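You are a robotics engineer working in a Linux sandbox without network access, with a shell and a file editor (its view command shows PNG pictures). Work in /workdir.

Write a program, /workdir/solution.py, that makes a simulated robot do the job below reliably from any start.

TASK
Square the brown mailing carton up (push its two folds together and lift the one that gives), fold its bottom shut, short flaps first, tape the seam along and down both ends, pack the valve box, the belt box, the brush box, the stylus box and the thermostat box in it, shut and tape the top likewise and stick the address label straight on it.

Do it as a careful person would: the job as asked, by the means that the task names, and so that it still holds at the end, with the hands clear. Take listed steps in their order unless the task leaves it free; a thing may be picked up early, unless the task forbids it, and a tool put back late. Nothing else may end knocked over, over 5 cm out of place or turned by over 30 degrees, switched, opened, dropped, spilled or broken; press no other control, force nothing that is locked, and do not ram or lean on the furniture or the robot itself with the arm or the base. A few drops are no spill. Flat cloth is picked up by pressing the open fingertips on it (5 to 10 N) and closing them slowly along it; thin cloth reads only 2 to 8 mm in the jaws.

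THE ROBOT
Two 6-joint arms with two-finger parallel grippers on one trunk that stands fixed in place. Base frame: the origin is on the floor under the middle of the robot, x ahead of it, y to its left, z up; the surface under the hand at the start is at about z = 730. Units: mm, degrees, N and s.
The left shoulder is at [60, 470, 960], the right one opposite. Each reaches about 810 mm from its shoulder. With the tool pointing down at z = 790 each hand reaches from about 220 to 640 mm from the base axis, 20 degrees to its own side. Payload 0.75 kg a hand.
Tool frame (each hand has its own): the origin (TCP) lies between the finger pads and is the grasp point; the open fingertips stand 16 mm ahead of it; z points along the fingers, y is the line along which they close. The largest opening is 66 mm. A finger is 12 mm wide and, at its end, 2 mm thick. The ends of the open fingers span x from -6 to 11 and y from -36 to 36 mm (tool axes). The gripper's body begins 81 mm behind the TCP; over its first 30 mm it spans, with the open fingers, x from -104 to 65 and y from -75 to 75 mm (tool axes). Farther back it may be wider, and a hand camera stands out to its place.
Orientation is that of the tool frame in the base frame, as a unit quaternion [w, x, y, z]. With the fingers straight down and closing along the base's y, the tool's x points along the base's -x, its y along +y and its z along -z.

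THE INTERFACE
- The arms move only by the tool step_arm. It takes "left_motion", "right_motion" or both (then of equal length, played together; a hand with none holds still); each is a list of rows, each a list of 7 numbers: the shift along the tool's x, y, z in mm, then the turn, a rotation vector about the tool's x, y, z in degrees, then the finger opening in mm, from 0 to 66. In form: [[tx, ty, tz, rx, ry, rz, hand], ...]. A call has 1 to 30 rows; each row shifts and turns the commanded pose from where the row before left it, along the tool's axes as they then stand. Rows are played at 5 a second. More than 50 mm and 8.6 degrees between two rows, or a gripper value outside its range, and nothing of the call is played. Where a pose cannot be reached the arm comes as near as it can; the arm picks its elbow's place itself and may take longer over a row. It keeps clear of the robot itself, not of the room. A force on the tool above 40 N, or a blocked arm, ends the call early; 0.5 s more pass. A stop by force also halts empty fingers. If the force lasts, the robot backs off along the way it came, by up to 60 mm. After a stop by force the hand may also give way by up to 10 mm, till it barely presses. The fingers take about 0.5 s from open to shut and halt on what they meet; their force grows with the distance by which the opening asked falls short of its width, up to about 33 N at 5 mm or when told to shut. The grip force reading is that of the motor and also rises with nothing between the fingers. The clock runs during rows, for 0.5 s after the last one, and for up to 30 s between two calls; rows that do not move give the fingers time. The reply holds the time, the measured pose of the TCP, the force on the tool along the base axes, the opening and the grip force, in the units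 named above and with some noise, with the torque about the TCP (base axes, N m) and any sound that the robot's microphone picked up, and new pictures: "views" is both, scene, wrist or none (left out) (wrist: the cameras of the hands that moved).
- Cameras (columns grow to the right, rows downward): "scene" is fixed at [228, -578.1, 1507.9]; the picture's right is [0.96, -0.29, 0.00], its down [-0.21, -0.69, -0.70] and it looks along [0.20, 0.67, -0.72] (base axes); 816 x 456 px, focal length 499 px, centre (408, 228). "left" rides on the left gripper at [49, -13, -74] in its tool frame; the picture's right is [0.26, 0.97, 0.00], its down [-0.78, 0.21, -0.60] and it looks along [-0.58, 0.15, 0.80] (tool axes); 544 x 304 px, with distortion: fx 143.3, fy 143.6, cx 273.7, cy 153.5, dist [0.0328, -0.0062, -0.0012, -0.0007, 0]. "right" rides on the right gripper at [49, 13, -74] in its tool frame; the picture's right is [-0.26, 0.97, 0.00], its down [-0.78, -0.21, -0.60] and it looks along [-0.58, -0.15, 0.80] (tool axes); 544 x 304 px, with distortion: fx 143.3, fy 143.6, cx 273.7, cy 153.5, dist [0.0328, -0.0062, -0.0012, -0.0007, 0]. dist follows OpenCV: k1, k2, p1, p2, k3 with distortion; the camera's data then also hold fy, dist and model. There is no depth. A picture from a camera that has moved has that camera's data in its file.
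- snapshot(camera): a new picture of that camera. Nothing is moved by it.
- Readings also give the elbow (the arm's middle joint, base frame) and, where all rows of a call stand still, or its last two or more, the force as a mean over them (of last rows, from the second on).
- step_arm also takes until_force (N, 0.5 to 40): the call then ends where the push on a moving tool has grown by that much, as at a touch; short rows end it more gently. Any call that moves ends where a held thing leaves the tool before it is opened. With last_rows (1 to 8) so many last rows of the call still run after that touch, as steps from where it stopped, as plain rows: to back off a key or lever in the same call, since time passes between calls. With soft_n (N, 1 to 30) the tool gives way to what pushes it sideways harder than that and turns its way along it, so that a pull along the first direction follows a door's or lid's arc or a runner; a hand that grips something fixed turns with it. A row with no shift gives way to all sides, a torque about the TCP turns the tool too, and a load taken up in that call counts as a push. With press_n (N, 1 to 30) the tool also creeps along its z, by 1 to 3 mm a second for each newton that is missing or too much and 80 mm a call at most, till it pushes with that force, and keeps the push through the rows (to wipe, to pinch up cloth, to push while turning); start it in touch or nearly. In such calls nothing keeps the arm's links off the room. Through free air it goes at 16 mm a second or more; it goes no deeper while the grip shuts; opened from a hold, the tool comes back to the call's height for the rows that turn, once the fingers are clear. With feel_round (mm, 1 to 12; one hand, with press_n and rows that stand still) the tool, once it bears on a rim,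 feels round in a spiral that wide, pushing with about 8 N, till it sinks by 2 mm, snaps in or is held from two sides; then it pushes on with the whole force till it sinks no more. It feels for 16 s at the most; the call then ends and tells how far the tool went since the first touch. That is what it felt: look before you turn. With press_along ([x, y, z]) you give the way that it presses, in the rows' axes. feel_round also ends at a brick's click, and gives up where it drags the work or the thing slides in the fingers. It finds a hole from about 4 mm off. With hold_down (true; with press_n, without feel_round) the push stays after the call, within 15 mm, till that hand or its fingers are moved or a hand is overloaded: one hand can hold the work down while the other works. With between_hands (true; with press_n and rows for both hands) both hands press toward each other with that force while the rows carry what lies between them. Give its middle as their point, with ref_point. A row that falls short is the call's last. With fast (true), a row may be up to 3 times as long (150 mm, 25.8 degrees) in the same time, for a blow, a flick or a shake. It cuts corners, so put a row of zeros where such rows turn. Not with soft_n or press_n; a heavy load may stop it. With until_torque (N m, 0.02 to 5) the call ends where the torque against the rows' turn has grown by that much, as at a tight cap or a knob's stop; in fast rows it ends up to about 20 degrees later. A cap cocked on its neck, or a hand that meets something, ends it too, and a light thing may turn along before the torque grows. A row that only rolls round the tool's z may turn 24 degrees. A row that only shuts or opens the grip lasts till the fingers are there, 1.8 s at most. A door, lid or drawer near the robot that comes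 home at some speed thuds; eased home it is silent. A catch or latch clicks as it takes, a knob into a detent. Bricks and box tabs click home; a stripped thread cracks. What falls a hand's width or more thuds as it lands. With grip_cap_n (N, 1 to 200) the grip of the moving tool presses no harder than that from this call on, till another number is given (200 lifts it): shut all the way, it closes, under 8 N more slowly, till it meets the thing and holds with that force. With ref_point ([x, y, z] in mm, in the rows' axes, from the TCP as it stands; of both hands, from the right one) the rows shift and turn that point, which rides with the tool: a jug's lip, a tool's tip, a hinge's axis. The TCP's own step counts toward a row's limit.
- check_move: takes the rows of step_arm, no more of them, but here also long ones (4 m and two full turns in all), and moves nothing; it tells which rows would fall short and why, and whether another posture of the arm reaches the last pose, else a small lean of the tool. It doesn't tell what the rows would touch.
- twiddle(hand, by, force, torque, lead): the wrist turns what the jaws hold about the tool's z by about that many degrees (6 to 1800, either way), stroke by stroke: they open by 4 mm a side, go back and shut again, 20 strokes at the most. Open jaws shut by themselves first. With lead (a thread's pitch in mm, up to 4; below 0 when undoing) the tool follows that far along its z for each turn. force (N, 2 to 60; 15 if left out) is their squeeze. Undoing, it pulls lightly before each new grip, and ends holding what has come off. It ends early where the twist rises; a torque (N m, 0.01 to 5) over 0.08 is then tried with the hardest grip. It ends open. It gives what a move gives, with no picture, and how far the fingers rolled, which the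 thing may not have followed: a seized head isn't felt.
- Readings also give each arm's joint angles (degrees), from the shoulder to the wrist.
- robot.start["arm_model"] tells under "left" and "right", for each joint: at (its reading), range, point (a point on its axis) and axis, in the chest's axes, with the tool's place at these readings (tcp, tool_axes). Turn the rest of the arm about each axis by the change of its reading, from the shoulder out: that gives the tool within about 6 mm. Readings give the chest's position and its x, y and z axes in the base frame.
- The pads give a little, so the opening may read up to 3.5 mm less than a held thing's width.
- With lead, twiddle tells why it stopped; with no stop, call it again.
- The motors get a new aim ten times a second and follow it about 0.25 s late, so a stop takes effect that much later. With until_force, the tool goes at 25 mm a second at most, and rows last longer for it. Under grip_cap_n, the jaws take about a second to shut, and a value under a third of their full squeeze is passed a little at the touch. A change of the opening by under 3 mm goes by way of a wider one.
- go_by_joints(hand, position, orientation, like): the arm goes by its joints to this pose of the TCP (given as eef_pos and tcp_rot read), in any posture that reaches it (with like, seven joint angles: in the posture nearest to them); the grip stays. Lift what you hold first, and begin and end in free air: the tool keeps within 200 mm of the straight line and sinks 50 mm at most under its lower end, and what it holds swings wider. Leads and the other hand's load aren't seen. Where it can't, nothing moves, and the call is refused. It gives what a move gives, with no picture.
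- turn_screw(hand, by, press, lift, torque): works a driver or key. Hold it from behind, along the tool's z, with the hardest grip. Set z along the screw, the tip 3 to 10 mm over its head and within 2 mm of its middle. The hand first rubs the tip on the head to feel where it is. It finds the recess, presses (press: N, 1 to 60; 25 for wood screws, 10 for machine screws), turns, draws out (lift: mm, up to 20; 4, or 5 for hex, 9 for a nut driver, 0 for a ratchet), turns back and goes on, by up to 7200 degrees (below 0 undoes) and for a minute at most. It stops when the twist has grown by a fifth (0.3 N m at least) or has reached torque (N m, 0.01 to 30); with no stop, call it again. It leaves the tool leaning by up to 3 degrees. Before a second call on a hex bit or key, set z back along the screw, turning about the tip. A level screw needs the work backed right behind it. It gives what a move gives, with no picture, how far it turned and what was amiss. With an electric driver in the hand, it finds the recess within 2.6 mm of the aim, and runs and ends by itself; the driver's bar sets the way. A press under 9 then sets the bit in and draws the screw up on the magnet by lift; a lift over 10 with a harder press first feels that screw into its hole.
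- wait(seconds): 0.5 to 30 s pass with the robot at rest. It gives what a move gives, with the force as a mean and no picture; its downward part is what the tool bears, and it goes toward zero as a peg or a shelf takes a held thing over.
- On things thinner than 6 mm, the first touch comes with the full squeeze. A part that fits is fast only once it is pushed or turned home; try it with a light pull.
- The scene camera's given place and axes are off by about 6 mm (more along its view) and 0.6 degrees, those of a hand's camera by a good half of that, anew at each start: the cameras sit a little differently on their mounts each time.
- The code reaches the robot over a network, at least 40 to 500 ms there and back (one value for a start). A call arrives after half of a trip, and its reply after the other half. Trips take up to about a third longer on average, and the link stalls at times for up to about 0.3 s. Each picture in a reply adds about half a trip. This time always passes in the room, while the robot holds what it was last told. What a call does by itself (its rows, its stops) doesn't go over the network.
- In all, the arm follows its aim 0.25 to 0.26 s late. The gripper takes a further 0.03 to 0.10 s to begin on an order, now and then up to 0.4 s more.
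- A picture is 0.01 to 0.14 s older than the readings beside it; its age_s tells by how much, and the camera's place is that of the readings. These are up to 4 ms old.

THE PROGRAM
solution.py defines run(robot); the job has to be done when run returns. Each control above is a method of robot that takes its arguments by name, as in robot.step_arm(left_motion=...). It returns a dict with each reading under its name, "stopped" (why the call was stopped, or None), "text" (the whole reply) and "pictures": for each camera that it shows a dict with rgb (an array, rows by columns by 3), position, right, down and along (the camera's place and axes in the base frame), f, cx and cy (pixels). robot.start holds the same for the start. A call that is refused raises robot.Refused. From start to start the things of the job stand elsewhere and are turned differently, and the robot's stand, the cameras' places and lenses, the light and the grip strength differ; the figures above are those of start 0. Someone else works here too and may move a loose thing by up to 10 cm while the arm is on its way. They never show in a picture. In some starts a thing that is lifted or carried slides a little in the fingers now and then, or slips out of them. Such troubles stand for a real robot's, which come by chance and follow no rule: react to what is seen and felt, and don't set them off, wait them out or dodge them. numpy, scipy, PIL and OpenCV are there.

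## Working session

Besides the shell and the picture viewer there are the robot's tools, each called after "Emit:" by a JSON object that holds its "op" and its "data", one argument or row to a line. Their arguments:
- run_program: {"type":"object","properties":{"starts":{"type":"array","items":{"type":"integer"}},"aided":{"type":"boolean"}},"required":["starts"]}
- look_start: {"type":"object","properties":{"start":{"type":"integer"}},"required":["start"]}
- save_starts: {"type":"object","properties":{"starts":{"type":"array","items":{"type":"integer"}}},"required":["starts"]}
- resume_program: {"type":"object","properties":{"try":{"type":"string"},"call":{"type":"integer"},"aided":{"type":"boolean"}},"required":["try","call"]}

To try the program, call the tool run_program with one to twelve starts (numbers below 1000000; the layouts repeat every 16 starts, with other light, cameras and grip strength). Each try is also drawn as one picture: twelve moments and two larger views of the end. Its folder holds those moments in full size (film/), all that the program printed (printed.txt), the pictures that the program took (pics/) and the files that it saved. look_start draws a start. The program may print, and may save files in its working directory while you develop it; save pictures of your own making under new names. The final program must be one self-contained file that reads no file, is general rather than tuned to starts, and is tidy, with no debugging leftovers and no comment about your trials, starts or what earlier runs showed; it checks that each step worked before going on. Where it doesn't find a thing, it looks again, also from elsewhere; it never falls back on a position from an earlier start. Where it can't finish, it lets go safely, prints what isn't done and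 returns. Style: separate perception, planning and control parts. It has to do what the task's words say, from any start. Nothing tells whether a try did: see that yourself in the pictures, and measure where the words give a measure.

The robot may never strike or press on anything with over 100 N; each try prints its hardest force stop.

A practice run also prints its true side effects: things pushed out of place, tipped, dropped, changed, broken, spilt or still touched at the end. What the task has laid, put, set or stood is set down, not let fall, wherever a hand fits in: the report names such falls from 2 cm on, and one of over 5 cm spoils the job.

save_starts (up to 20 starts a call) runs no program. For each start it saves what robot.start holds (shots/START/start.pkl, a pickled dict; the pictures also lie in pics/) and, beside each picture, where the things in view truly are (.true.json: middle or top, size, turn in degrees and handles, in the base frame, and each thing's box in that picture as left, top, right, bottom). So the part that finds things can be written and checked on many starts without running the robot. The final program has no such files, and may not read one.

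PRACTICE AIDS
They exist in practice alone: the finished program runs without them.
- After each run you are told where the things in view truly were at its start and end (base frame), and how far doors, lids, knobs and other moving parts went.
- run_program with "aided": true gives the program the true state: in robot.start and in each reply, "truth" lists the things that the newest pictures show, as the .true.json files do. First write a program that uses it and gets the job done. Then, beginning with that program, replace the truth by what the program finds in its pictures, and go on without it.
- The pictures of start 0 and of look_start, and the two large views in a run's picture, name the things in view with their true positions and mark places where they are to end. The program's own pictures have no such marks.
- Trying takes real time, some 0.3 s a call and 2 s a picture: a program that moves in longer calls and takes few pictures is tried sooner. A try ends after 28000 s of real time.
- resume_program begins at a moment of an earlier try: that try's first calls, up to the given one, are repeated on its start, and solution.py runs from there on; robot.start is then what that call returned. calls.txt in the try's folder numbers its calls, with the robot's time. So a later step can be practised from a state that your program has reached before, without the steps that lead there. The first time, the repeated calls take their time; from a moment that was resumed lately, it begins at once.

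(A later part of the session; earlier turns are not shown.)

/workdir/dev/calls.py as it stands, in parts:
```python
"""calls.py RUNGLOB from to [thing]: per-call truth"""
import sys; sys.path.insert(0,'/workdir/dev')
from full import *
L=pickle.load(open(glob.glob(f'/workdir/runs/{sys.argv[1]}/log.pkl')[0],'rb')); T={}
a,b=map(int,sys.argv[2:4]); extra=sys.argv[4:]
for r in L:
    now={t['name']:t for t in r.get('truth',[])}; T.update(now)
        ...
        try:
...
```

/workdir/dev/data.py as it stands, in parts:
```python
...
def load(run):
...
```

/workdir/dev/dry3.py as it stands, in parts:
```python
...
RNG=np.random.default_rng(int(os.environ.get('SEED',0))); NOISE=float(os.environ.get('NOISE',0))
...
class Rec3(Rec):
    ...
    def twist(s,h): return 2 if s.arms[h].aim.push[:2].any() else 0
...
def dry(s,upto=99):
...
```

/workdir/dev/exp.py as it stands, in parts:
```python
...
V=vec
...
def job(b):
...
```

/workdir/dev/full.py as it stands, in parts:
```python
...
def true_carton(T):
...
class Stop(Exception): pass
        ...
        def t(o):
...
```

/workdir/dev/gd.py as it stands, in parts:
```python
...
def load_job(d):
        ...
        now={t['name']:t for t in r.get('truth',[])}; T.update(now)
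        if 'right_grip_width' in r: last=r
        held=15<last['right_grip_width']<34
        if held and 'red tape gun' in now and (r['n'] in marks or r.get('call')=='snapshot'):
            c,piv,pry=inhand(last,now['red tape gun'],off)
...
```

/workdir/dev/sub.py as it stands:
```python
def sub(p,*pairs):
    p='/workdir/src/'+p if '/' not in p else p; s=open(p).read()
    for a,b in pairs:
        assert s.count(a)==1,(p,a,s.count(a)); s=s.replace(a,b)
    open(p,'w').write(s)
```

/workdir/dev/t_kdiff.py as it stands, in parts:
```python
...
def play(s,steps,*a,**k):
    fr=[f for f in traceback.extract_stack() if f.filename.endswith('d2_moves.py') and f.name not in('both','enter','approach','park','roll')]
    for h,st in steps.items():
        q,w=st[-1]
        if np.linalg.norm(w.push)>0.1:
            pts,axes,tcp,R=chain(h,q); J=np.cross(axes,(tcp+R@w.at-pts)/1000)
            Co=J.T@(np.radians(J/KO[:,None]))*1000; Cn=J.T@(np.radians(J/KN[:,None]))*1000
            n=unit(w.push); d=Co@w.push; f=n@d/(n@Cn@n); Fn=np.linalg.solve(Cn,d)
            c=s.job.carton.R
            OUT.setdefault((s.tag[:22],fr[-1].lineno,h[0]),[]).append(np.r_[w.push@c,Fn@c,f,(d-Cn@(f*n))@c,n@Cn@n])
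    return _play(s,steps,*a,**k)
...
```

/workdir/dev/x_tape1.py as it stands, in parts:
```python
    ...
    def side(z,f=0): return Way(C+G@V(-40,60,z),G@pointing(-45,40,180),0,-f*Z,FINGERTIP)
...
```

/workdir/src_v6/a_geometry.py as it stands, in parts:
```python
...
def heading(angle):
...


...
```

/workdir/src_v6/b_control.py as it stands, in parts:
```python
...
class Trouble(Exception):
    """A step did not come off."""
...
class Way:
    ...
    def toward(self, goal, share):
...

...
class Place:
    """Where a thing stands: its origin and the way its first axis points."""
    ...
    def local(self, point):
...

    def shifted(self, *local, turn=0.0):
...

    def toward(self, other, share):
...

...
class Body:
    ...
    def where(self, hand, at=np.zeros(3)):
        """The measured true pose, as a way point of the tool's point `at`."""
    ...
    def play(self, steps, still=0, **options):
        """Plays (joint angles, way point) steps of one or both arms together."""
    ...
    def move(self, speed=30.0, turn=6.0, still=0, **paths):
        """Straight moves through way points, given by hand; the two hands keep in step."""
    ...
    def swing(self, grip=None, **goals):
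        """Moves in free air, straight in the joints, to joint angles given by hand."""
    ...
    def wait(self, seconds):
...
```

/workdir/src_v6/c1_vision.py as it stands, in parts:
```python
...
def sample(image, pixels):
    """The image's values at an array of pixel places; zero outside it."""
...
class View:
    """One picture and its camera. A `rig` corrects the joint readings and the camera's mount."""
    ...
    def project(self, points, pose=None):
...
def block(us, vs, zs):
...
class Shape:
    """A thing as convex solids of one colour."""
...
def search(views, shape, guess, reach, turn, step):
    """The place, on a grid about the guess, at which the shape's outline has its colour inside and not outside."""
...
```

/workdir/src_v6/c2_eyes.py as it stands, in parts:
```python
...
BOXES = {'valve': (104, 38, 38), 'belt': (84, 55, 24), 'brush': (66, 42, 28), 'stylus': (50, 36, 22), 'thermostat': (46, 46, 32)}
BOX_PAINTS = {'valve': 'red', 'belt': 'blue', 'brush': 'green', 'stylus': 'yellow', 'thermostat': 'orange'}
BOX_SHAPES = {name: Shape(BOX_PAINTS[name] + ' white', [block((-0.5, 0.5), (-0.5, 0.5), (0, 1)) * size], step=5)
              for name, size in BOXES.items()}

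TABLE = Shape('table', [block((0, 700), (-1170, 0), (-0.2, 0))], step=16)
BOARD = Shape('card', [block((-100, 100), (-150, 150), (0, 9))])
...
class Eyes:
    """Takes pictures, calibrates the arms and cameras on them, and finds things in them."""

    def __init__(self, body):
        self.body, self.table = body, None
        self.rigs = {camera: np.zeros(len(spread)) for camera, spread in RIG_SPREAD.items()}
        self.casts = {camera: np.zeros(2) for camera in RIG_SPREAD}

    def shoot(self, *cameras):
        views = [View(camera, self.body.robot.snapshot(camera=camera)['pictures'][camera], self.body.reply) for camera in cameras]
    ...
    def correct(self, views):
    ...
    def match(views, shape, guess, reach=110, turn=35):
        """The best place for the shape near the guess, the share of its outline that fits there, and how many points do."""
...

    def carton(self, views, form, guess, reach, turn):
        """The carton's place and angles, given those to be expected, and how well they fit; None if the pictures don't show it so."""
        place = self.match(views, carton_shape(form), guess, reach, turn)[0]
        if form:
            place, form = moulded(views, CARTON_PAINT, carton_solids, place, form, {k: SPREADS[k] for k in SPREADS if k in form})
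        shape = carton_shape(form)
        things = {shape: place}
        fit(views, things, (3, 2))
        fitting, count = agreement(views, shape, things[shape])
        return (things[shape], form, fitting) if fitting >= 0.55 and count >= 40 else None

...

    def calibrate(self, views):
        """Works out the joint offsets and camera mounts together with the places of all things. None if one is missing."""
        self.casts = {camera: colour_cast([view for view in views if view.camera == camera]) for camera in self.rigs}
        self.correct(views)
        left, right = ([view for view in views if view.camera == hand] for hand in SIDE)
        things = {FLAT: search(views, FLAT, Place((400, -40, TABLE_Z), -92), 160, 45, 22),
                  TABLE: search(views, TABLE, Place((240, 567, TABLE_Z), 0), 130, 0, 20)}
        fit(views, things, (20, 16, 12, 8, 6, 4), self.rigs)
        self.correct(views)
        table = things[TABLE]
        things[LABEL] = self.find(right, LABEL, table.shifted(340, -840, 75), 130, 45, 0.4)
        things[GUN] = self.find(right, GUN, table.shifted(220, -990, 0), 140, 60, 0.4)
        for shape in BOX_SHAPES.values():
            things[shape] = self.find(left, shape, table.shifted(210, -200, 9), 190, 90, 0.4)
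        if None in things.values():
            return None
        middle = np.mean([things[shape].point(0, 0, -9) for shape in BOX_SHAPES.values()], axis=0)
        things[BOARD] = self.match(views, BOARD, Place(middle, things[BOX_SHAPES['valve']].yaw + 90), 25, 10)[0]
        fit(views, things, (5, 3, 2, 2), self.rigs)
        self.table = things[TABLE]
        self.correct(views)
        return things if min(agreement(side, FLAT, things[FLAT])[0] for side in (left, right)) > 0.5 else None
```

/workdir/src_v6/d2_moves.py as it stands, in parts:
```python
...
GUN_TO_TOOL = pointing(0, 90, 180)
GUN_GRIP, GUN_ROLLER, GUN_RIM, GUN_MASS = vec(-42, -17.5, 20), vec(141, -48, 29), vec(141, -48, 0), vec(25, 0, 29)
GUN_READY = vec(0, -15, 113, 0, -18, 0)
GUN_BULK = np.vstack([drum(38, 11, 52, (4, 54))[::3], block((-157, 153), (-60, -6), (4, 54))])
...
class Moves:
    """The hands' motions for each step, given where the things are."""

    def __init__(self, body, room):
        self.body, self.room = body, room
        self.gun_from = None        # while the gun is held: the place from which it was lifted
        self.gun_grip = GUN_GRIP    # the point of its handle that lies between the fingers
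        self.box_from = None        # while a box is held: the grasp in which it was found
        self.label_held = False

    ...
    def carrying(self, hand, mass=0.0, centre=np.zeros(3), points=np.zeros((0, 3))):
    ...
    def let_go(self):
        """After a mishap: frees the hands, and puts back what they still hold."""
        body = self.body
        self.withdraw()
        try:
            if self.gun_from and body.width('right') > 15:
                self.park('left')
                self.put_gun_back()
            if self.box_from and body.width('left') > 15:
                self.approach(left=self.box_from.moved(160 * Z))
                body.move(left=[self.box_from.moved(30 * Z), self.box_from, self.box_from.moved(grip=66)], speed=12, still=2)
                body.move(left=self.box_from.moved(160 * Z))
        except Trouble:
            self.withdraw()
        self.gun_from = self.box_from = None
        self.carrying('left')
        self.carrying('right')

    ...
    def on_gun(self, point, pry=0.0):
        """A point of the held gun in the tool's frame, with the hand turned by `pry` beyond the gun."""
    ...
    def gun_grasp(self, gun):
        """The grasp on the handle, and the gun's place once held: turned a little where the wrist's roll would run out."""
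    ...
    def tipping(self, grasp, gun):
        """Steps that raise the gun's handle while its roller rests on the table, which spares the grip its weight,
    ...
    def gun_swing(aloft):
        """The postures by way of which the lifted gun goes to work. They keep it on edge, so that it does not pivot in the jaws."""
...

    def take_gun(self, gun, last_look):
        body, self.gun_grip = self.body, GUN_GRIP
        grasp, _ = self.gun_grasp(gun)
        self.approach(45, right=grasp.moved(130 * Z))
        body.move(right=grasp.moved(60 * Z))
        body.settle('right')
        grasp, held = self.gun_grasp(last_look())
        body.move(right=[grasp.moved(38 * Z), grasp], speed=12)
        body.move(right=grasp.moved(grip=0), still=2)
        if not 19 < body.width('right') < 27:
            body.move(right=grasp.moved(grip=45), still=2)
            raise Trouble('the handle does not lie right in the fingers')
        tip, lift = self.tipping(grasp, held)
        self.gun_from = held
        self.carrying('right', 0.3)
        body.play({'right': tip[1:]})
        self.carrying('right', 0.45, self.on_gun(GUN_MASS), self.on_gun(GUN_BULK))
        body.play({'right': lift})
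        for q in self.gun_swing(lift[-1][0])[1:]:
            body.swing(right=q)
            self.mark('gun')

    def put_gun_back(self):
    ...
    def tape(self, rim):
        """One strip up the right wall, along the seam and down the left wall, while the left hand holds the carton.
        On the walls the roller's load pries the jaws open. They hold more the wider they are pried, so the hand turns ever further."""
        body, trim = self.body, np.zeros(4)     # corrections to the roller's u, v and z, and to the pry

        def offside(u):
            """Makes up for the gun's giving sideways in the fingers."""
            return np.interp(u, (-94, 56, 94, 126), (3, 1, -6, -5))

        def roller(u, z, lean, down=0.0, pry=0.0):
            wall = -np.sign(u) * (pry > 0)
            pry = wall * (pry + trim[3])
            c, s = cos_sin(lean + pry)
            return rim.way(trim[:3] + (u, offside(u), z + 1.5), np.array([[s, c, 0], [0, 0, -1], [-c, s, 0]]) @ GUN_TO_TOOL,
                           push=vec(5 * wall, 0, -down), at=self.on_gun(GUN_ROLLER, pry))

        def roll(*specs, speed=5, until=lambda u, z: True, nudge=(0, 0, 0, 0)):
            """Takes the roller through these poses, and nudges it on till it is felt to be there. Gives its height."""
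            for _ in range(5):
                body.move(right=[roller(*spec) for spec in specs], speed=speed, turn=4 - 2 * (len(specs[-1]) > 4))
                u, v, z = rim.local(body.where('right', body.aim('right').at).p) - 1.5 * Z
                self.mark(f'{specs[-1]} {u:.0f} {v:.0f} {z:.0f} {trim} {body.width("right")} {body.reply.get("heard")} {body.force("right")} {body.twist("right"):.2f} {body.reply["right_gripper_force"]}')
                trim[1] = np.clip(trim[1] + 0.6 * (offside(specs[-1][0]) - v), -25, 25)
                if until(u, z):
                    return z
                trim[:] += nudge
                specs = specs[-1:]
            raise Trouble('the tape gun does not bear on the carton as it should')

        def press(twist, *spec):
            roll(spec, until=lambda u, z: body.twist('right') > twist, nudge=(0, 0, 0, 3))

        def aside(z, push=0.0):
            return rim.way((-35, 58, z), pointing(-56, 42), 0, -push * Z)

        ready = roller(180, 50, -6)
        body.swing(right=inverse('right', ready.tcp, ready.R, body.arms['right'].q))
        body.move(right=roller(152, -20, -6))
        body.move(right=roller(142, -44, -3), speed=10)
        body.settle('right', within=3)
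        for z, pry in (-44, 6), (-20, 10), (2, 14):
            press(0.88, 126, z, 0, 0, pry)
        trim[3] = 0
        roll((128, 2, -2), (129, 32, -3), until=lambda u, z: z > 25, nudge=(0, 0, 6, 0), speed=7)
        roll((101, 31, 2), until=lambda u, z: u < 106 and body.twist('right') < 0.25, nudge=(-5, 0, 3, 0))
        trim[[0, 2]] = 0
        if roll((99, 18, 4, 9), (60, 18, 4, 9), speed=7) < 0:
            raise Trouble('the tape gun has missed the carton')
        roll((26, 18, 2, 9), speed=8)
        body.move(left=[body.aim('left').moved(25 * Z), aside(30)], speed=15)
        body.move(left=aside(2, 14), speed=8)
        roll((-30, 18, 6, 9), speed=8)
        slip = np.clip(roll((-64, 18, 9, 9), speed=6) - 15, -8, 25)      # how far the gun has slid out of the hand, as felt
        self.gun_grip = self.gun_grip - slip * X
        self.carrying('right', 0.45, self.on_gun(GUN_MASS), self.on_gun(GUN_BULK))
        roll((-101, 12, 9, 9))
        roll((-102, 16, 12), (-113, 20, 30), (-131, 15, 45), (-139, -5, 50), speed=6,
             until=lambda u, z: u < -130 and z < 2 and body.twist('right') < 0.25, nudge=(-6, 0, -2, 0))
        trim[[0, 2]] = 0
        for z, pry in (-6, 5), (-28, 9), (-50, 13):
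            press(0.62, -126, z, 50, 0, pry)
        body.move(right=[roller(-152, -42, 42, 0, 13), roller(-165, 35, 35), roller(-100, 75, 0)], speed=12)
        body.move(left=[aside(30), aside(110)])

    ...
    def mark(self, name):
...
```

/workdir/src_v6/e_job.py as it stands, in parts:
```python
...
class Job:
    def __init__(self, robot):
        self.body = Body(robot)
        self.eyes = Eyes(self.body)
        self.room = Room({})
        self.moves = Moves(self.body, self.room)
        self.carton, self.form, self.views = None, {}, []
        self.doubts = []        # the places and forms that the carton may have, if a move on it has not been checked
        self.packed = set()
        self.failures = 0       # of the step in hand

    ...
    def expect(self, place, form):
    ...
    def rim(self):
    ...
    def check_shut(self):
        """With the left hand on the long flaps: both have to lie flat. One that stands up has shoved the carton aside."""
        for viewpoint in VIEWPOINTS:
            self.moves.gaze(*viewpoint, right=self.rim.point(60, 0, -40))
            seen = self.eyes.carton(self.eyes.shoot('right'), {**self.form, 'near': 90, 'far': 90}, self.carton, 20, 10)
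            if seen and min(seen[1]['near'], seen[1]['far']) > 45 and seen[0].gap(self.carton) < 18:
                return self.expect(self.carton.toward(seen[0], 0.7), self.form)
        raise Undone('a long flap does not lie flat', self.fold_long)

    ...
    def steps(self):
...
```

```bash
cd /workdir/dev; grep -l "left the tool" ../runs/0[67]*/dev.txt; cat > e1.py <<'E'
from sub import sub
sub('c2_eyes.py',('''    def calibrate(self, views):''','''    def held_gun(self, tcp, axes, grip):
        """How far the held gun's roll lies off its place, along the gun's nominal `axes`, with its point `grip` at the TCP.
        None if the right hand's camera does not show the roll."""
        view, = self.shoot('right')
        shifts, score = block(range(-15, 45), [0], range(-26, 20)), 0
        for radius, paint, sign in (32.5, 'red', 1), (36.5, 'orange', 1), (50, 'orange', 1), (54, 'orange', -1):
            arc = np.array([vec(38, 11, 54) + radius * heading(angle) for angle in range(90, 271, 5)]) - grip
            score += sign * sample(view.paint(paint), view.project(tcp + (arc + shifts[:, None]) @ axes.T)).sum(1)
        return shifts[score.argmax()] if score.max() > 26 else None

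    def calibrate(self, views):'''))
sub('d2_moves.py',
('''    def __init__(self, body, room):
        self.body, self.room = body, room
''','''    def __init__(self, body, room, see_held_gun):
        self.body, self.room, self.see_held_gun = body, room, see_held_gun
'''),
('''    def take_gun(self, gun, last_look):
        body, self.gun_grip = self.body, GUN_GRIP
''','''    def note_slide(self, length):
        """Allows for the gun's having slid out of the hand by so much more."""
        self.gun_grip = self.gun_grip - length * X
        self.carrying('right', 0.45, self.on_gun(GUN_MASS), self.on_gun(GUN_BULK))

    def check_gun(self):
        """Looks how the gun lies in the fingers. Gives how far it has sunk toward their tips, or None if that is not to be seen."""
        self.body.wait(0.5)
        tool = self.body.where('right')
        shift = self.see_held_gun(tool.p, tool.R @ GUN_TO_TOOL.T, GUN_GRIP)
        self.mark(f'gun in hand {shift} {self.gun_grip}')
        if shift is not None:
            self.gun_grip = GUN_GRIP
            self.note_slide(shift[0])
            return -shift[2]

    def take_gun(self, gun, last_look):
        body, self.gun_grip = self.body, GUN_GRIP
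'''),
('''        self.carrying('right', 0.45, self.on_gun(GUN_MASS), self.on_gun(GUN_BULK))
        body.play({'right': lift})
        for q in self.gun_swing(lift[-1][0])[1:]:
            body.swing(right=q)
            self.mark('gun')
''','''        self.note_slide(0)
        body.play({'right': lift})
        for q in self.gun_swing(lift[-1][0])[1:]:
            body.swing(right=q)
'''),
('''        body = self.body
        tip, lift = self.tipping(*self.gun_grasp(self.gun_from))
        for q in self.gun_swing(lift[-1][0])[::-1]:
            body.swing(right=q)
            self.mark('gun')
''','''        body = self.body
        body.swing(right=GUN_READY)
        self.check_gun()
        tip, lift = self.tipping(*self.gun_grasp(self.gun_from))
        for q in self.gun_swing(lift[-1][0])[-2::-1]:
            body.swing(right=q)
'''),
('''        body, trim = self.body, np.zeros(4)     # corrections to the roller's u, v and z, and to the pry

        def offside(u):
            """Makes up for the gun's giving sideways in the fingers."""
            return np.interp(u, (-94, 56, 94, 126), (3, 1, -6, -5))
''','''        body, sunk, sounds = self.body, self.check_gun(), []
        if sunk is None or sunk > 17:
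            raise Trouble('the tape gun has slipped in the fingers')
        trim = np.zeros(4)      # corrections to the roller's u, v and z, and to the pry
        right_end, left_end = vec(0, 0, 0.5, 1, 1), vec(1, 0, 0, 0, 0)
        course = vec(13, 4, 2, -4, -3) - 2 * np.clip(sunk - 4, -5, 6) * right_end

        def offside(u):
            """Makes up for the gun's giving sideways in the fingers."""
            return np.interp(u, (-126, -94, 56, 94, 126), course)
'''),
('''                u, v, z = rim.local(body.where(''','''                sounds.append(body.reply.get('heard') or '')
                u, v, z = rim.local(body.where('''),
('''        def press(twist, *spec):
            roll(spec, until=lambda u, z: body.twist('right') > twist, nudge=(0, 0, 0, 3))
''','''        def stroke(twist, u, lean, presses, back, sidesteps):
            """Rolls along a wall, pressing with this torque. While no tape is heard to come off, it goes `back` and tries beside."""
            for sidestep in sidesteps:
                sounds.clear()
                for z, pry in presses:
                    roll((u, z, lean, 0, pry), until=lambda u, z: body.twist('right') > twist, nudge=(0, 0, 0, 3))
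                trim[3] = 0
                if 'rip' in ' '.join(sounds) or sidestep is None:
                    return
                body.move(right=roller(*back[0]), speed=8)
                course[:] += sidestep
                self.note_slide(6)
                roll(*back[1:], speed=8)
'''),
('''        for z, pry in (-44, 6), (-20, 10), (2, 14):
            press(0.88, 126, z, 0, 0, pry)
        trim[3] = 0
''','''        stroke(0.88, 126, 0, [(-44, 6), (-20, 10), (2, 14)], [(145, 2, -3), (142, -44, -3)], [-20 * right_end, 40 * right_end, None])
'''),
('''        slip = np.clip(roll((-64, 18, 9, 9), speed=6) - 15, -8, 25)      # how far the gun has slid out of the hand, as felt
        self.gun_grip = self.gun_grip - slip * X
        self.carrying('right', 0.45, self.on_gun(GUN_MASS), self.on_gun(GUN_BULK))
''','''        self.note_slide(np.clip(roll((-64, 18, 9, 9), speed=6) - 15, -12, 25))
'''),
('''(-131, 15, 45), (-139, -5, 50), speed=6,
             until=lambda u, z: u < -130 and z < 2 and body.twist('right') < 0.25, nudge=(-6, 0, -2, 0))
        trim[[0, 2]] = 0
        for z, pry in (-6, 5), (-28, 9), (-50, 13):
            press(0.62, -126, z, 50, 0, pry)
''','''(-131, 15, 45), (-141, -2, 50), (-139, -17, 50), speed=6,
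             until=lambda u, z: u < -130 and z < -6 and body.twist('right') < 0.3, nudge=(-3, 0, -3, 0))
        trim[[0, 2]] = 0
        stroke(0.62, -126, 50, [(-15, 5), (-33, 9), (-50, 13)], [(-156, -48, 50, 0, 13), (-154, -10, 50, 0, 9)],
               [20 * left_end, -40 * left_end, None])
'''))
sub('e_job.py',('Moves(self.body, self.room)','Moves(self.body, self.room, self.eyes.held_gun)'),
('return self.expect(self.carton.toward(seen[0], 0.7), self.form)','return self.expect(Place((self.carton.origin + seen[0].origin) / 2, self.carton.yaw), self.form)'))
E
PYTHONPATH=/workdir/dev python3 e1.py; cat dry3.py
```

```text
../runs/065_start18/dev.txt
../runs/071_start18/dev.txt
from dry2 import *
import exp
RNG=np.random.default_rng(int(os.environ.get('SEED',0))); NOISE=float(os.environ.get('NOISE',0))
exp.print=print0=lambda *a,**k:None
class FakeEyes:
    def shoot(s,*c): return []
    last=None
    def carton(s,v,form,guess,*a):
        k=tuple(v for n,v in form.items() if n!='skew'); big=k!=s.last and form.get('near',0) not in(0,90); s.last=k
        d=RNG.uniform(-1,1,3)*NOISE*((10,10,12) if big else (4,4,3)); return guess.shifted(d[0],d[1],0,turn=d[2]),form,1
    likeliest=Eyes.likeliest
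    def find(s,v,shape,guess,*a): return guess
    def shows(s,*a): return True
    def confirm(s,v,shape,place): return place
    def __getattr__(s,k): return lambda *a,**kw: True
class Rec3(Rec):
    carton=property(lambda s:s.job.room.carton and (s.job.room.carton[0],s.job.room.carton[1:]))
    def twist(s,h): return 2 if s.arms[h].aim.push[:2].any() else 0
    def width(s,h): return 22 if h=='right' else BOXES[s.tag.split()[2]][1]-2 if s.tag.startswith('pack') else 0
def dry(s,upto=99):
    W=world(s); j=Job.__new__(Job); b=Rec3(); b.job=j
    j.body,j.eyes,j.room=b,FakeEyes(),Room(dict(W)); j.moves=Moves(b,j.room); j.carton=W[FLAT]; j.form={}; j.doubts=[]; j.packed=set(); j.failures=0; j.see_carton()
    for name,step in j.steps()[1:upto]:
        b.tag=name
        try: step()
        except Trouble as e: print(s,name,'TROUBLE',e,[f'{f.name}:{f.lineno}' for f in traceback.extract_tb(e.__traceback__)[1:-1]])
    return b,W
def report(b,W,margin=12):
    out={}; things=dict(W)
    for tag,where,swing,rec,carton in b.log:
        if tag.startswith('pack'): things.pop(BOX_SHAPES[tag.split()[2]],None)
        B=Room(things).blocks(); names=['slab','back','leaflet','wall','feeder','label','gun','handle','board']+['box']*5; w={}
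        for h,(P,Q,moving) in rec.items():
            if not moving: continue
            P=P.reshape(-1,3)
            for n,(p,lo,hi) in list(zip(names,B))+([('carton',(carton[0],*carton[1]))] if swing and carton else []):
                if (n in('gun','handle') and (where.startswith(('take_gun','put_gun')))) or (n in ('label','feeder') and where.startswith('take_label')) or (n=='board' and where.startswith('pick')): continue
                d=distance(P,p,lo,hi).min()
                if d<margin+6*swing: w[h[0]+':'+n]=d
            if Q[:,2].min()<38: w[h[0]+':q3']=Q[:,2].min()
            if np.abs(Q[:,4]).min()<8 and not swing: w[h[0]+':q5']=np.abs(Q[:,4]).min()
            if np.abs(Q[:,[3,5]]).max()>174: w[h[0]+':lim']=180-np.abs(Q[:,[3,5]]).max()
            if np.abs(np.diff(Q,axis=0)).max()>18: w[h[0]+':step']=-np.abs(np.diff(Q,axis=0)).max()
        gap=min(np.linalg.norm(l[:,None]-r[None],axis=2).min() for l,r in zip(rec['left'][0],rec['right'][0]))
        if gap<20+10*swing: w['hands']=gap
        for k,d in w.items(): key=(tag.replace(' the','').replace(' ','_')[:14],where.split(':')[0]+'~'*swing,k); out[key]=min(out.get(key,999),d)
    return out
if __name__=='__main__':
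    allw={}
    for s in map(int,sys.argv[1:]) if sys.argv[1:] else range(16):
        b,W=dry(s)
        for k,d in report(b,W).items(): allw.setdefault(k,[]).append(f'{s}={d:.0f}')
    print('time',b.t)
    for k,v in allw.items(): print(*k,*v)
```

```bash
cd /workdir/dev; grep -B3 -A6 "left the tool" ../runs/065_start18/dev.txt ../runs/071_start18/dev.txt -h | cut -c1-200; cat > e2.py <<'E'
from sub import sub
s=open('/workdir/src/d2_moves.py').read()
a=s.index('        def stroke(twist'); b=s.index('        def aside(z')
sub('d2_moves.py',(s[a:b],'''        def stroke(twist, u, lean, heights, pries, sidestep):
            """Rolls along a wall, pressing with this torque. If no tape is heard to come off, it tries again to either side."""
            for again in range(3):
                if again:
                    held = pries[-1] * (lean > 0)       # a leaning gun stays pried by its own weight
                    pries = np.maximum(pries, held)
                    body.move(right=roller(1.2 * u, heights[-1], lean, 0, held), speed=8)
                    course[:] += sidestep * (1, -2)[again - 1]
                    self.note_slide(6)
                    roll((1.17 * u, heights[0], lean, 0, held), speed=8)
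                sounds.clear()
                for z, pry in zip(heights, pries):
                    roll((u, z, lean, 0, pry), until=lambda u, z: body.twist('right') > twist, nudge=(0, 0, 0, 3))
                trim[3] = 0
                if 'rip' in ' '.join(sounds):
                    return
            raise Trouble('no tape comes off the gun')

'''),
('''[(-44, 6), (-20, 10), (2, 14)], [(145, 2, -3), (142, -44, -3)], [-20 * right_end, 40 * right_end, None])''','''(-44, -20, 2), (6, 10, 14), -20 * right_end)'''),
('''[(-15, 5), (-33, 9), (-50, 13)], [(-156, -48, 50, 0, 13), (-154, -10, 50, 0, 9)],
               [20 * left_end, -40 * left_end, None])''','''(-16, -33, -50), (5, 9, 13), 20 * left_end)'''),
("sounds.append(body.reply.get('heard') or '')","sounds.append(body.reply.get('heard') or '')"),
("self.mark(f'{specs[-1]} {u:.0f}","self.mark(f'{tuple(map(float, specs[-1]))} {u:.0f}"))
sub('/workdir/dev/dry3.py',("Moves(b,j.room)","Moves(b,j.room,lambda *a:V(2,0,-4))"),("    def twist(s,h)","    reply=property(lambda s:{'heard':'rip' if RNG.random()<.6 and s.arms['right'].aim.push[:2].any() else None,'right_gripper_force':0},lambda s,v:None)\n    def twist(s,h)"))
E
PYTHONPATH=/workdir/dev python3 e2.py; time NOISE=1 python3 dry3.py 0 1 2 3 4 5 6 7
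```

```text
  139 carton (389,-36,-55.2) 2 90 60 0.76 120 guess (389,-35,-54.6) true (396,-37,-54.0) 2 95 94 90 90
  142 see GUN (357,-432,4.0) 0.73 68 guess (365,-430,3.4) true (374,-430,4.0)
  147 see GUN (367,-427,4.5) 0.66 61 guess (357,-432,4.0) true (374,-430,4.0)
Trouble with "tape the bottom": stopped in row 1 (right hand): the held thing left the tool; the commanded pose is now the measured one
   at ['tape:188', 'take_gun:421', 'play:177'] call 151
   bB=87 fB=88 lB=95 rB=94 lT=0 bW=92 lW=88
STEP 6 tape the bottom call 163 t=336
  167 carton (390,-35,-54.7) 2 51 58 0.89 263 guess (389,-35,-54.6) true (396,-36,-54.0) 2 95 94 53 53
  171 -- held bB=90 fB=90 lB=95 rB=94 lT=0 bW=92 lW=88 rW=88 l dp [ 2. -0.  0.] F [ 2. -6. 13.] 65.1 r dp [-1. -1.  0.] F [2. 1. 2.] 0.0
  174 carton (390,-35,-55.2) 2 90 56 0.79 131 guess (390,-35,-54.7) true (397,-36,-54.0) 2 95 94 90 90
--
  285 carton (393,-37,-54.3) 2 90 56 0.82 134 guess (393,-37,-54.8) true (400,-38,-53.0) 2 96 93 90 90
  288 see GUN (382,-427,-2.3) 0.82 75 guess (365,-438,-3.9) true (401,-425,-2.0)
  291 see GUN (392,-422,-1.5) 0.65 59 guess (382,-427,-2.3) true (401,-425,-2.0)
Trouble with "tape the bottom": stopped in row 7 (right hand): the held thing left the tool; the commanded pose is now the measured one
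   at ['tape:189', 'tape:491', 'swing:219', 'play:182'] call 300
   bB=90 fB=90 lB=96 bT=2 lT=0 bW=92 lW=88
STEP 6 tape the bottom call 308 t=625
  312 carton (394,-37,-53.3) 2 130 58 0.92 262 guess (393,-37,-54.8) true (400,-38,-53.0) 2 96 93 90 90
  315 -- held l dp [-0.  4. -0.] F [-1.  1. 16.] 65.6 r dp [-1. -1.  2.] F [-0. -0. -2.] 0.2
  318 carton (394,-38,-53.9) 2 90 56 0.80 132 guess (394,-37,-53.3) true (401,-39,-53.0) 2 96 93 90 90
time 863.4999999999989
spread_long_bo flare_long_flaps~ hands 0=24 1=24 2=24 3=24 4=24 5=24 6=24 7=24
spread_long_to flare_long_flaps~ hands 0=24 1=24 2=24 3=24 4=24 5=24 6=24 7=24
square_carton_ square_up r:handle 1=7 4=7 7=7
square_carton_ square_up r:gun 2=10
fold_long_top_ fold r:slab 2=11 3=11
fold_long_bott fold~ l:q3 4=31
fold_long_bott fold l:q3 4=31
tape_top stroke hands 4=12 6=10
tape_top tape hands 4=11 6=11
tape_bottom stroke hands 5=12
tape_bottom tape hands 5=11
tape_bottom tape~ hands 5=30
tape_top stroke r:q3 6=31
tape_top tape~ hands 6=29
real	1m30.295s
user	1m23.012s
sys	0m7.197s
```

```bash
cd /workdir/dev; ls ../runs/071_start18 | grep -v -E "^(o[0-9]|ck_|v[0-9])"; tail -5 ../runs/071_start18/dev.txt | cut -c1-250; python3 calls.py 071_start18 292 306 gun | cut -c1-200;  python3 calls.py 065_start18 147 153 gun | cut -c1-200; grep -h "gun" ../runs/071_start18/printed.txt | head
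```

```text
calls.txt
dev.txt
film
film.png
log.pkl
pics
printed.txt
solution.py
  327 see GUN (367,-422,-18.7) 0.00 0 guess (382,-427,-2.3) true (546,-489,1.0)
Trouble with "tape the bottom": it is not to be seen
   at ['tape:187', 'see:94'] call 327
   bB=90 fB=90 lB=96 rB=93 lT=0 bW=92 lW=88 rW=88
END 335 662.9
292 r7 (400,-38,-53.0) z861 2 96 93 90 90 r [ 353 -436  752] [-2  0  3] 44.7 ([401.0, -425.0, 759.0], -2.0)  
293 r3 (400,-38,-53.0) z861 2 96 93 90 90 r [ 354 -435  752] [-2  0  4] 21.9 ([402.0, -423.0, 759.0], -2.0)  
294 r18 (400,-38,-53.0) z861 2 96 93 90 90 r [ 453 -449  913] [ 2 -1  1] 21.7 ([497.0, -482.0, 892.0], -28.0)  
295 r9 (400,-38,-53.0) z861 2 96 93 90 90 r [ 411 -427 1024] [ 6 -2 -7] 21.7 ([460.0, -462.0, 1016.0], -28.0)  
296 r6 (400,-38,-53.0) z861 2 96 93 90 90 r [ 460 -467 1232] [ 1  0 -7] 21.7 ([493.0, -513.0, 1253.0], -46.0)  
297 r12 (400,-38,-53.0) z861 2 96 93 90 90 r [ 530 -526 1245] [ 2 -1 -5] 21.7 ([520.0, -578.0, 1253.0], -106.0)  
298 r15 (400,-38,-53.0) z861 2 96 93 90 90 r [ 533 -452 1267] [ 5  0 -2] 21.7 ([546.0, -489.0, 1211.0], 0.0)  
300 r7 (400,-38,-53.0) z861 2 96 93 90 90 r [ 546 -292 1190] [ 4  0 -1] 0.2 thud stopped in row 7 (right hand): the held thing left the tool; the commanded pose is now the measured one
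302 l2 (400,-38,-53.0)? z861 2 96 93 90 90 l [365  14 976] [ 1 -2 -3] 66.1  
303 l3 (400,-38,-53.0)? z861 2 96 93 90 90 l [ 364   15 1032] [ 0  1 -4] 66.1  
304 l3 (400,-38,-53.0)? z861 2 96 93 90 90 l [ 362   16 1080] [ 0  0 -5] 66.1  
305 0 (400,-38,-53.0)? z861 2 96 93 90 90  
306 r1 (400,-38,-53.0)? z861 2 96 93 90 90 r [ 528 -297 1223] [6 3 0] 0.2  Traceback (most recent call last):
  File "/workdir/dev/calls.py", line 4, in <module>
    L=pickle.load(open(glob.glob(f'/workdir/runs/{sys.argv[1]}/log.pkl')[0],'rb')); T={}
                       ~~~~~~~~~~~~~~~~~~~~~~~~~~~~~~~~~~~~~~~~~~~~~~~~~^^^
IndexError: list index out of range
```

View /workdir/runs/071_start18/film.png

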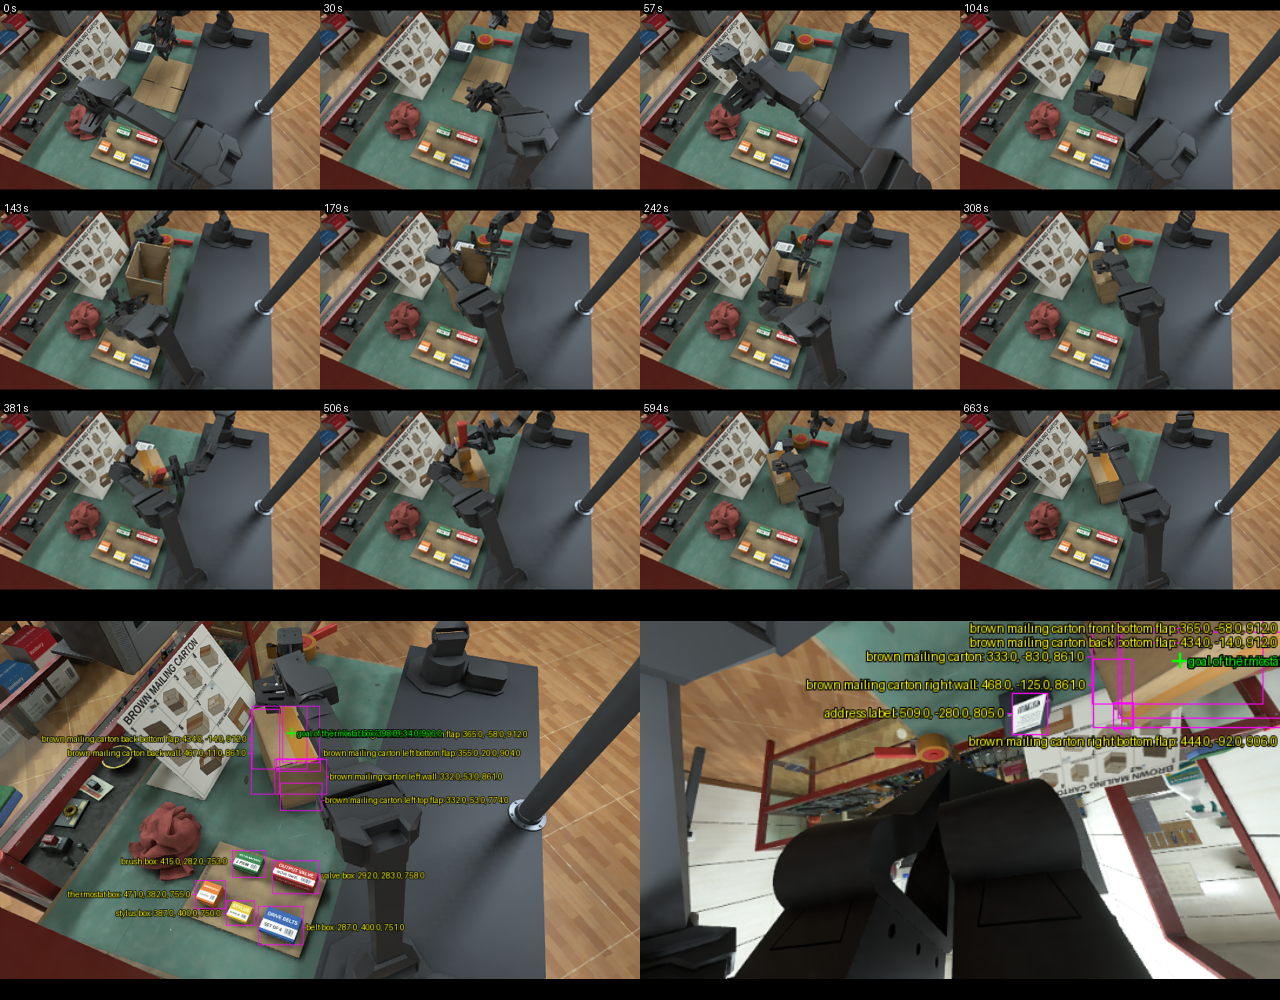

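```bash
cd /workdir/dev; cat dry2.py | head -40; cat > hh.py <<'E'
from dry3 import *
b,W=dry(4,7)
for tag,where,swing,rec,carton in b.log:
    if tag.startswith('tape'):
        D=np.array([np.linalg.norm(l[:,None]-r[None],axis=2) for l,r in zip(rec['left'][0],rec['right'][0])]); k=np.unravel_index(D.argmin(),D.shape)
        if D.min()<45: print(where,D.min().round(),k[0],len(D),b.job.carton.local(rec['left'][0][k[0],k[1]]).round(),b.job.carton.local(rec['right'][0][k[0],k[2]]).round(),k[1:],rec['right'][0].shape)
E
SEED=1 NOISE=1 python3 hh.py
```

```text
import sys
from exp import *
def capsule(a,b,r):
    d=unit(b-a); e=unit(cross(d,V(.1,.2,1))); f=cross(d,e)
    return [a+(b-a)*t+r*k for t in (.1,.4,.7,.95) for k in (e,-e,f,-f)]
TIP=lambda g:np.array([(x,s*(g/2+y),z) for s in(1,-1) for x,y,z in((-6,1,16),(11,1,16),(-10,20,-45),(24,20,-45))],float)
GUNP=(np.vstack([drum(38,11,52,(4,54))[::3],block((-157,-25),(-28,-6),(14,44)),drum(141,-48,12,(2,56))[::8]])-GUN_GRIP)@GUN_TO_TOOL
class Rec(Body):
    def __init__(s):
        s.arms={h:Arm(h) for h in SIDE}; s.sounds=['rip']*9; s.log=[]; s.reply={"right_gripper_force":0}; s.t=0; s.tag=''
        for h,a in s.arms.items(): a.q=PARK[h]; a.aim=Way(*forward(h,a.q))
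    def play(s,steps,still=0,**o):
        n=max(map(len,steps.values())); s.t+=(n+still)/5+.7; st=traceback.extract_stack(); swing=st[-2].name=='swing'
        fr=[f for f in st if f.filename.endswith(('moves.py','job.py','dry2.py','dry3.py')) and f.name not in('both','enter','approach','park','roll','play','travel')][-1]
        rec={}
        for h,a in s.arms.items():
            S=steps.get(h,[(a.q,a.aim)]); S=S+S[-1:]*(n-len(S)); P=[]; q0=a.q
            for q,w in S:
                if h in steps and w.grip is not None: a.grip=w.grip
                po,ax,p,R=chain(h,q); loc=np.vstack([HAND,TIP(a.grip)]+([GUNP] if h=='right' and a.load[0]>.4 else []))
                P.append(np.vstack([p+loc@R.T,capsule(po[2],po[3],28)]))
            a.q,a.aim=S[-1]; rec[h]=(np.array(P),np.array([q0]+[q for q,_ in S]),h in steps)
        s.log.append((s.tag,f'{fr.name}:{fr.lineno}',swing,rec,s.carton))
    def joints(s,h): return s.arms[h].q
    def width(s,h): return 22
    def force(s,h): return NO_FORCE
    def wait(s,seconds): s.t+=seconds
def up(p,z): return p.shifted(0,0,z)
def sequence(b,W,flat,spot,pack,tape):
    m=Moves(b)
    def look(p,half,z,shape): b.carton=(p,shape); m.gaze(left=p.point(-half,0,z),right=p.point(half,0,z))
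    B=lambda u,v,z:(V(-u,-v,0),V(u,v,z))
    b.carton=None; b.tag='slide'; look(flat,100,0,B(190,131,12))
    if flat.gap(spot)>5: m.slide_flat(flat,spot); look(spot,100,0,B(190,131,12))
    b.tag='square'; m.square_up(spot); t=spot.shifted(-85,0,0); look(t,113,100,B(118,131,167))
    b.tag='stand'; m.stand_on_head(t,pack); look(pack,113,120,B(113,83,263))
    for rim,loaded in ((182,False),(103,True)):
        b.tag=f'flaps{rim}'; r=up(pack,rim); m.flare_long_flaps(r); look(pack,113,rim*.6,B(113,150,rim+81))
        if loaded:
            for n in BOXES: b.tag='pack'; m.pack(n,up(W[BOX_SHAPES[n]],BOXES[n][2]),r)
tape:546 41.0 1 10 [-26. -28. 359.] [-28. -67. 370.] (np.int64(12), np.int64(10)) (10, 90, 3)
tape:548 25.0 7 8 [-37.  57. 188.] [-33.  33. 192.] (np.int64(40), np.int64(68)) (8, 90, 3)
tape:549 24.0 0 6 [-37.  57. 188.] [-38.  33. 192.] (np.int64(40), np.int64(68)) (6, 90, 3)
tape:550 30.0 0 8 [-62.  58. 334.] [-73.  32. 345.] (np.int64(12), np.int64(54)) (8, 90, 3)
tape:551 26.0 5 18 [-62.  58. 334.] [-63.  36. 349.] (np.int64(12), np.int64(48)) (18, 90, 3)
stroke:525 30.0 4 6 [-136.   70.  260.] [-133.   41.  257.] (np.int64(0), np.int64(44)) (6, 90, 3)
stroke:525 31.0 0 3 [-136.   70.  260.] [-129.   41.  257.] (np.int64(0), np.int64(44)) (3, 90, 3)
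stroke:525 33.0 0 3 [-136.   70.  260.] [-125.   41.  249.] (np.int64(0), np.int64(44)) (3, 90, 3)
tape:555 22.0 12 16 [-62.  58. 334.] [-58.  37. 335.] (np.int64(12), np.int64(46)) (16, 90, 3)
tape:556 27.0 5 6 [-62.  58. 442.] [-72.  33. 436.] (np.int64(12), np.int64(41)) (6, 90, 3)
tape:190 35.0 0 14 [-69.  68. 457.] [-72.  33. 452.] (np.int64(12), np.int64(40)) (14, 90, 3)
```

```bash
cd /workdir/dev; cat > e3.py <<'E'
from sub import sub
sub('c2_eyes.py',
('''BOX_SHAPES = {name: Shape(BOX_PAINTS[name] + ' white', [block((-0.5, 0.5), (-0.5, 0.5), (0, 1)) * size], step=5)
              for name, size in BOXES.items()}

''','''

def box_shape(name, size):
    return Shape(BOX_PAINTS[name] + ' white', [block((-0.5, 0.5), (-0.5, 0.5), (0, 1)) * size], step=5)


BOX_SHAPES = {name: box_shape(name, size) for name, size in BOXES.items()}
'''),
('''    def carton(self, views, form''','''    def stray_box(self, views, name, near):
        """The place and the size, as it lies, of a box that may be anywhere near a place and on any face; or None."""
        a, b, c = BOXES[name]
        options = [(*self.match(views, box_shape(name, size), near, 170, 90), size) for size in sorted({(a, b, c), (a, c, b), (b, c, a)})]
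        place, fitting, count, size = max(options, key=lambda option: option[1] * (option[2] >= 14) + 0.1 * (option[3] == BOXES[name]))
        coloured = self.patch(views, name, place.origin + block(*(np.arange(-s / 2, s / 2, 4) for s in size[:2]), size[2:]) @ place.R.T)
        return (place, size) if fitting >= 0.55 and count >= 14 and coloured > 10 else None

    @staticmethod
    def patch(views, name, points):
        """How many of these points are seen in a box's own colour."""
        return max((sample(view.paint(BOX_PAINTS[name]), view.project(points)) > 0.9).sum() for view in views)

    def lies_inside(self, views, name, rim):
        """Whether a box's colour shows through the carton's opening."""
        return self.patch(views, name, rim.origin + block(range(-100, 101, 4), range(-72, 73, 4), [0]) @ rim.R.T) > 12

    def carton(self, views, form'''))
E
PYTHONPATH=/workdir/dev python3 e3.py; cat > bx.py <<'E'
from gd import *
import time
exp.Eyes.match=staticmethod(__import__('full')._match)
for d in sys.argv[1:]:
    d='/workdir/runs/'+d; L=pickle.load(open(d+'/log.pkl','rb')); j=load_job(d); T={}; steps={int(m[2]):int(m[1]) for l in open(d+'/dev.txt') if (m:=re.match(r'STEP (\d+) .* call (\d+)',l))}
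    st=0; first=True
    for r in L:
        T.update({t['name']:t for t in r.get('truth',[])})
        if 'right_grip_width' in r: last=r
        if r.get('call')=='snapshot' and 'left' in r['pictures'] and 8<=st<=14 and first:
            first=False; v=j.eyes.correct([View('left',r['pictures']['left'],last)]); rim=true_carton(T)[0].shifted(0,0,103)
            if st in(8,14): print(d[-2:],st,[int(j.eyes.patch(v,n,rim.origin+block(range(-100,101,4),range(-72,73,4),[0])@rim.R.T)) for n in BOXES])
            elif st in (9,12):
                o=[]; t0=time.time()
                for n in BOXES:
                    f=j.eyes.stray_box(v,n,j.room.things[BOARD].shifted(30,40,5)); t=T[n+' box']
                    o.append('-' if not f else '%.0f%s'%(np.linalg.norm(f[0].origin[:2]-t['centre'][:2]),'' if f[1]==BOXES[n] else str(f[1])))
                print(d[-2:],st,*o,'%.1fs'%(time.time()-t0))
        if r['n'] in steps: st=steps[r['n']]; first=True
E
python3 bx.py 074_start20 074_start24 074_start34 071_start25 071_start28 071_start29 071_start30 072_start33
```

```text
20 8 [0, 0, 0, 0, 54]
20 9 8 - - - - 1.8s
20 12 - - - - - 1.6s
20 14 [9, 33, 2, 27, 36]
24 8 [0, 0, 0, 0, 4]
24 9 5 9 3 6 - 1.9s
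24 12 - - - 5 4 2.0s
24 14 [2, 36, 0, 7, 24]
34 8 [0, 0, 0, 0, 0]
34 9 6 6 - 7 - 1.9s
34 12 - - - - 5 1.9s
34 14 [21, 22, 4, 27, 13]
25 8 [0, 0, 0, 0, 0]
25 9 10 17 8 11 9 1.9s
25 12 - - - 10 8 1.8s
25 14 [10, 19, 2, 24, 39]
28 8 [0, 0, 0, 0, 0]
28 9 3 5 11(66, 28, 42) 5 - 1.7s
28 12 - - - 4 4 1.4s
28 14 [21, 56, 0, 7, 11]
29 8 [0, 0, 0, 0, 35]
29 9 - 8 - 9 - 1.6s
29 12 - - - - - 1.5s
29 14 [10, 20, 0, 31, 69]
30 8 [0, 0, 0, 0, 0]
30 9 12 12 10 10 - 1.9s
30 12 - - - 9 9 1.9s
30 14 [5, 53, 0, 32, 18]
33 8 [0, 0, 0, 0, 8]
33 9 - 9 8 9 7 1.5s
33 12 - - - 7 6 1.7s
33 14 [6, 10, 3, 33, 13]
```

```bash
cd /workdir/dev; cat > e4.py <<'E'
from sub import sub
s=open('/workdir/src/c2_eyes.py').read()
a=s.index("        coloured = self.patch"); b=s.index("    def carton(self, views, form")
sub('c2_eyes.py',(s[a:b],'''        body = place.origin + block(*(np.linspace(-s / 2, s / 2, 9) for s in size[:2]), np.linspace(0, size[2], 3)) @ place.R.T
        coloured = max((sample(view.paint(BOX_PAINTS[name]), view.project(body)) > 0).mean() for view in views)
        print('      ', name, size, round(fitting, 2), count, round(coloured, 2)) if fitting > .4 and count > 10 else None
        return (place, size) if fitting >= 0.5 and count >= 14 and coloured > 0.15 else None

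'''))
sub('/workdir/dev/bx.py',("if st in(8,14): print","if 0: print"))
E
PYTHONPATH=/workdir/dev python3 e4.py; python3 bx.py 074_start20 071_start29 074_start34 | tr -s ' ' | tr '\n' ';'
```

```text
 valve (104, 38, 38) 0.86 64 0.38; belt (55, 24, 84) 1.0 31 0.0; brush (66, 28, 42) 1.0 27 0.0; stylus (36, 22, 50) 1.0 23 0.0; thermostat (46, 46, 32) 0.74 28 0.36;20 9 8 - - - 10 1.7s; valve (104, 38, 38) 1.0 15 0.0; belt (55, 24, 84) 1.0 36 0.0; brush (42, 28, 66) 1.0 19 0.0; stylus (50, 36, 22) 0.79 33 0.33; thermostat (46, 46, 32) 0.79 38 0.35;20 12 - - - 8 8 2.0s; valve (104, 38, 38) 0.59 44 0.26; belt (84, 55, 24) 0.58 38 0.36; brush (66, 42, 28) 0.52 28 0.0; stylus (50, 36, 22) 0.62 26 0.51; thermostat (46, 46, 32) 0.85 29 0.4;29 9 7 8 - 9 15 1.4s; belt (55, 24, 84) 0.84 27 0.0; brush (66, 28, 42) 1.0 16 0.0; stylus (50, 36, 22) 0.62 26 0.16; thermostat (46, 46, 32) 0.6 29 0.26;29 12 - - - 8 9 1.4s; valve (104, 38, 38) 0.76 56 0.42; belt (84, 55, 24) 0.67 44 0.39; brush (66, 42, 28) 0.56 30 0.26; stylus (50, 36, 22) 0.71 30 0.42; thermostat (46, 46, 32) 0.46 22 0.31;34 9 6 6 8 7 - 1.5s; thermostat (46, 46, 32) 0.69 33 0.44;34 12 - - - - 5 1.9s;
```

```bash
cd /workdir/dev; cat > e5.py <<'E'
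from sub import sub
s=open('/workdir/src/c2_eyes.py').read()
a=s.index("        a, b, c = BOXES[name]"); b=s.index("    def carton(self, views, form")
sub('c2_eyes.py',(s[a:b],'''        a, b, c = BOXES[name]
        near = search(views, Shape(BOX_PAINTS[name], [BOX_SHAPES[name].solids[0].points]), near, 180, 90, 10)
        options = [(*self.match(views, box_shape(name, size), near, 25, 90), size) for size in sorted({(a, b, c), (a, c, b), (b, c, a)})]
        place, fitting, count, size = max(options, key=lambda option: option[1] * (option[2] >= 14) + 0.1 * (option[3] == BOXES[name]))
        body = place.origin + block(*(np.linspace(-s / 2, s / 2, 9) for s in size[:2]), np.linspace(0, size[2], 3)) @ place.R.T
        coloured = max((sample(view.paint(BOX_PAINTS[name]), view.project(body)) > 0).mean() for view in views)
        return (place, size) if fitting >= 0.5 and count >= 14 and coloured > 0.15 else None

'''))
E
PYTHONPATH=/workdir/dev python3 e5.py; python3 bx.py 074_start20 074_start24 074_start34 071_start25 071_start28 071_start29 071_start30 072_start33 | tr -s ' ' | tr '\n' ';'
```

```text
20 9 8 9 8 10 372(46, 32, 46) 1.5s;20 12 - - - 8 8 1.1s;24 9 5 9 3 6 - 0.7s;24 12 - - - 6 4 0.7s;34 9 6 6 8 7 - 0.7s;34 12 - - - - 5 0.7s;25 9 10 5(84, 24, 55) 7 11 9 0.6s;25 12 - - - 10 8 0.7s;28 9 3 5 5 5 - 0.8s;28 12 - - - 4 4 1.0s;29 9 - 8 - 8 15 0.7s;29 12 473 - - - 9 0.7s;30 9 12 13 10 10 - 0.7s;30 12 - - - 9 9 0.7s;33 9 - 10 8 9 8 0.7s;33 12 - - - 7 6 0.6s;
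```

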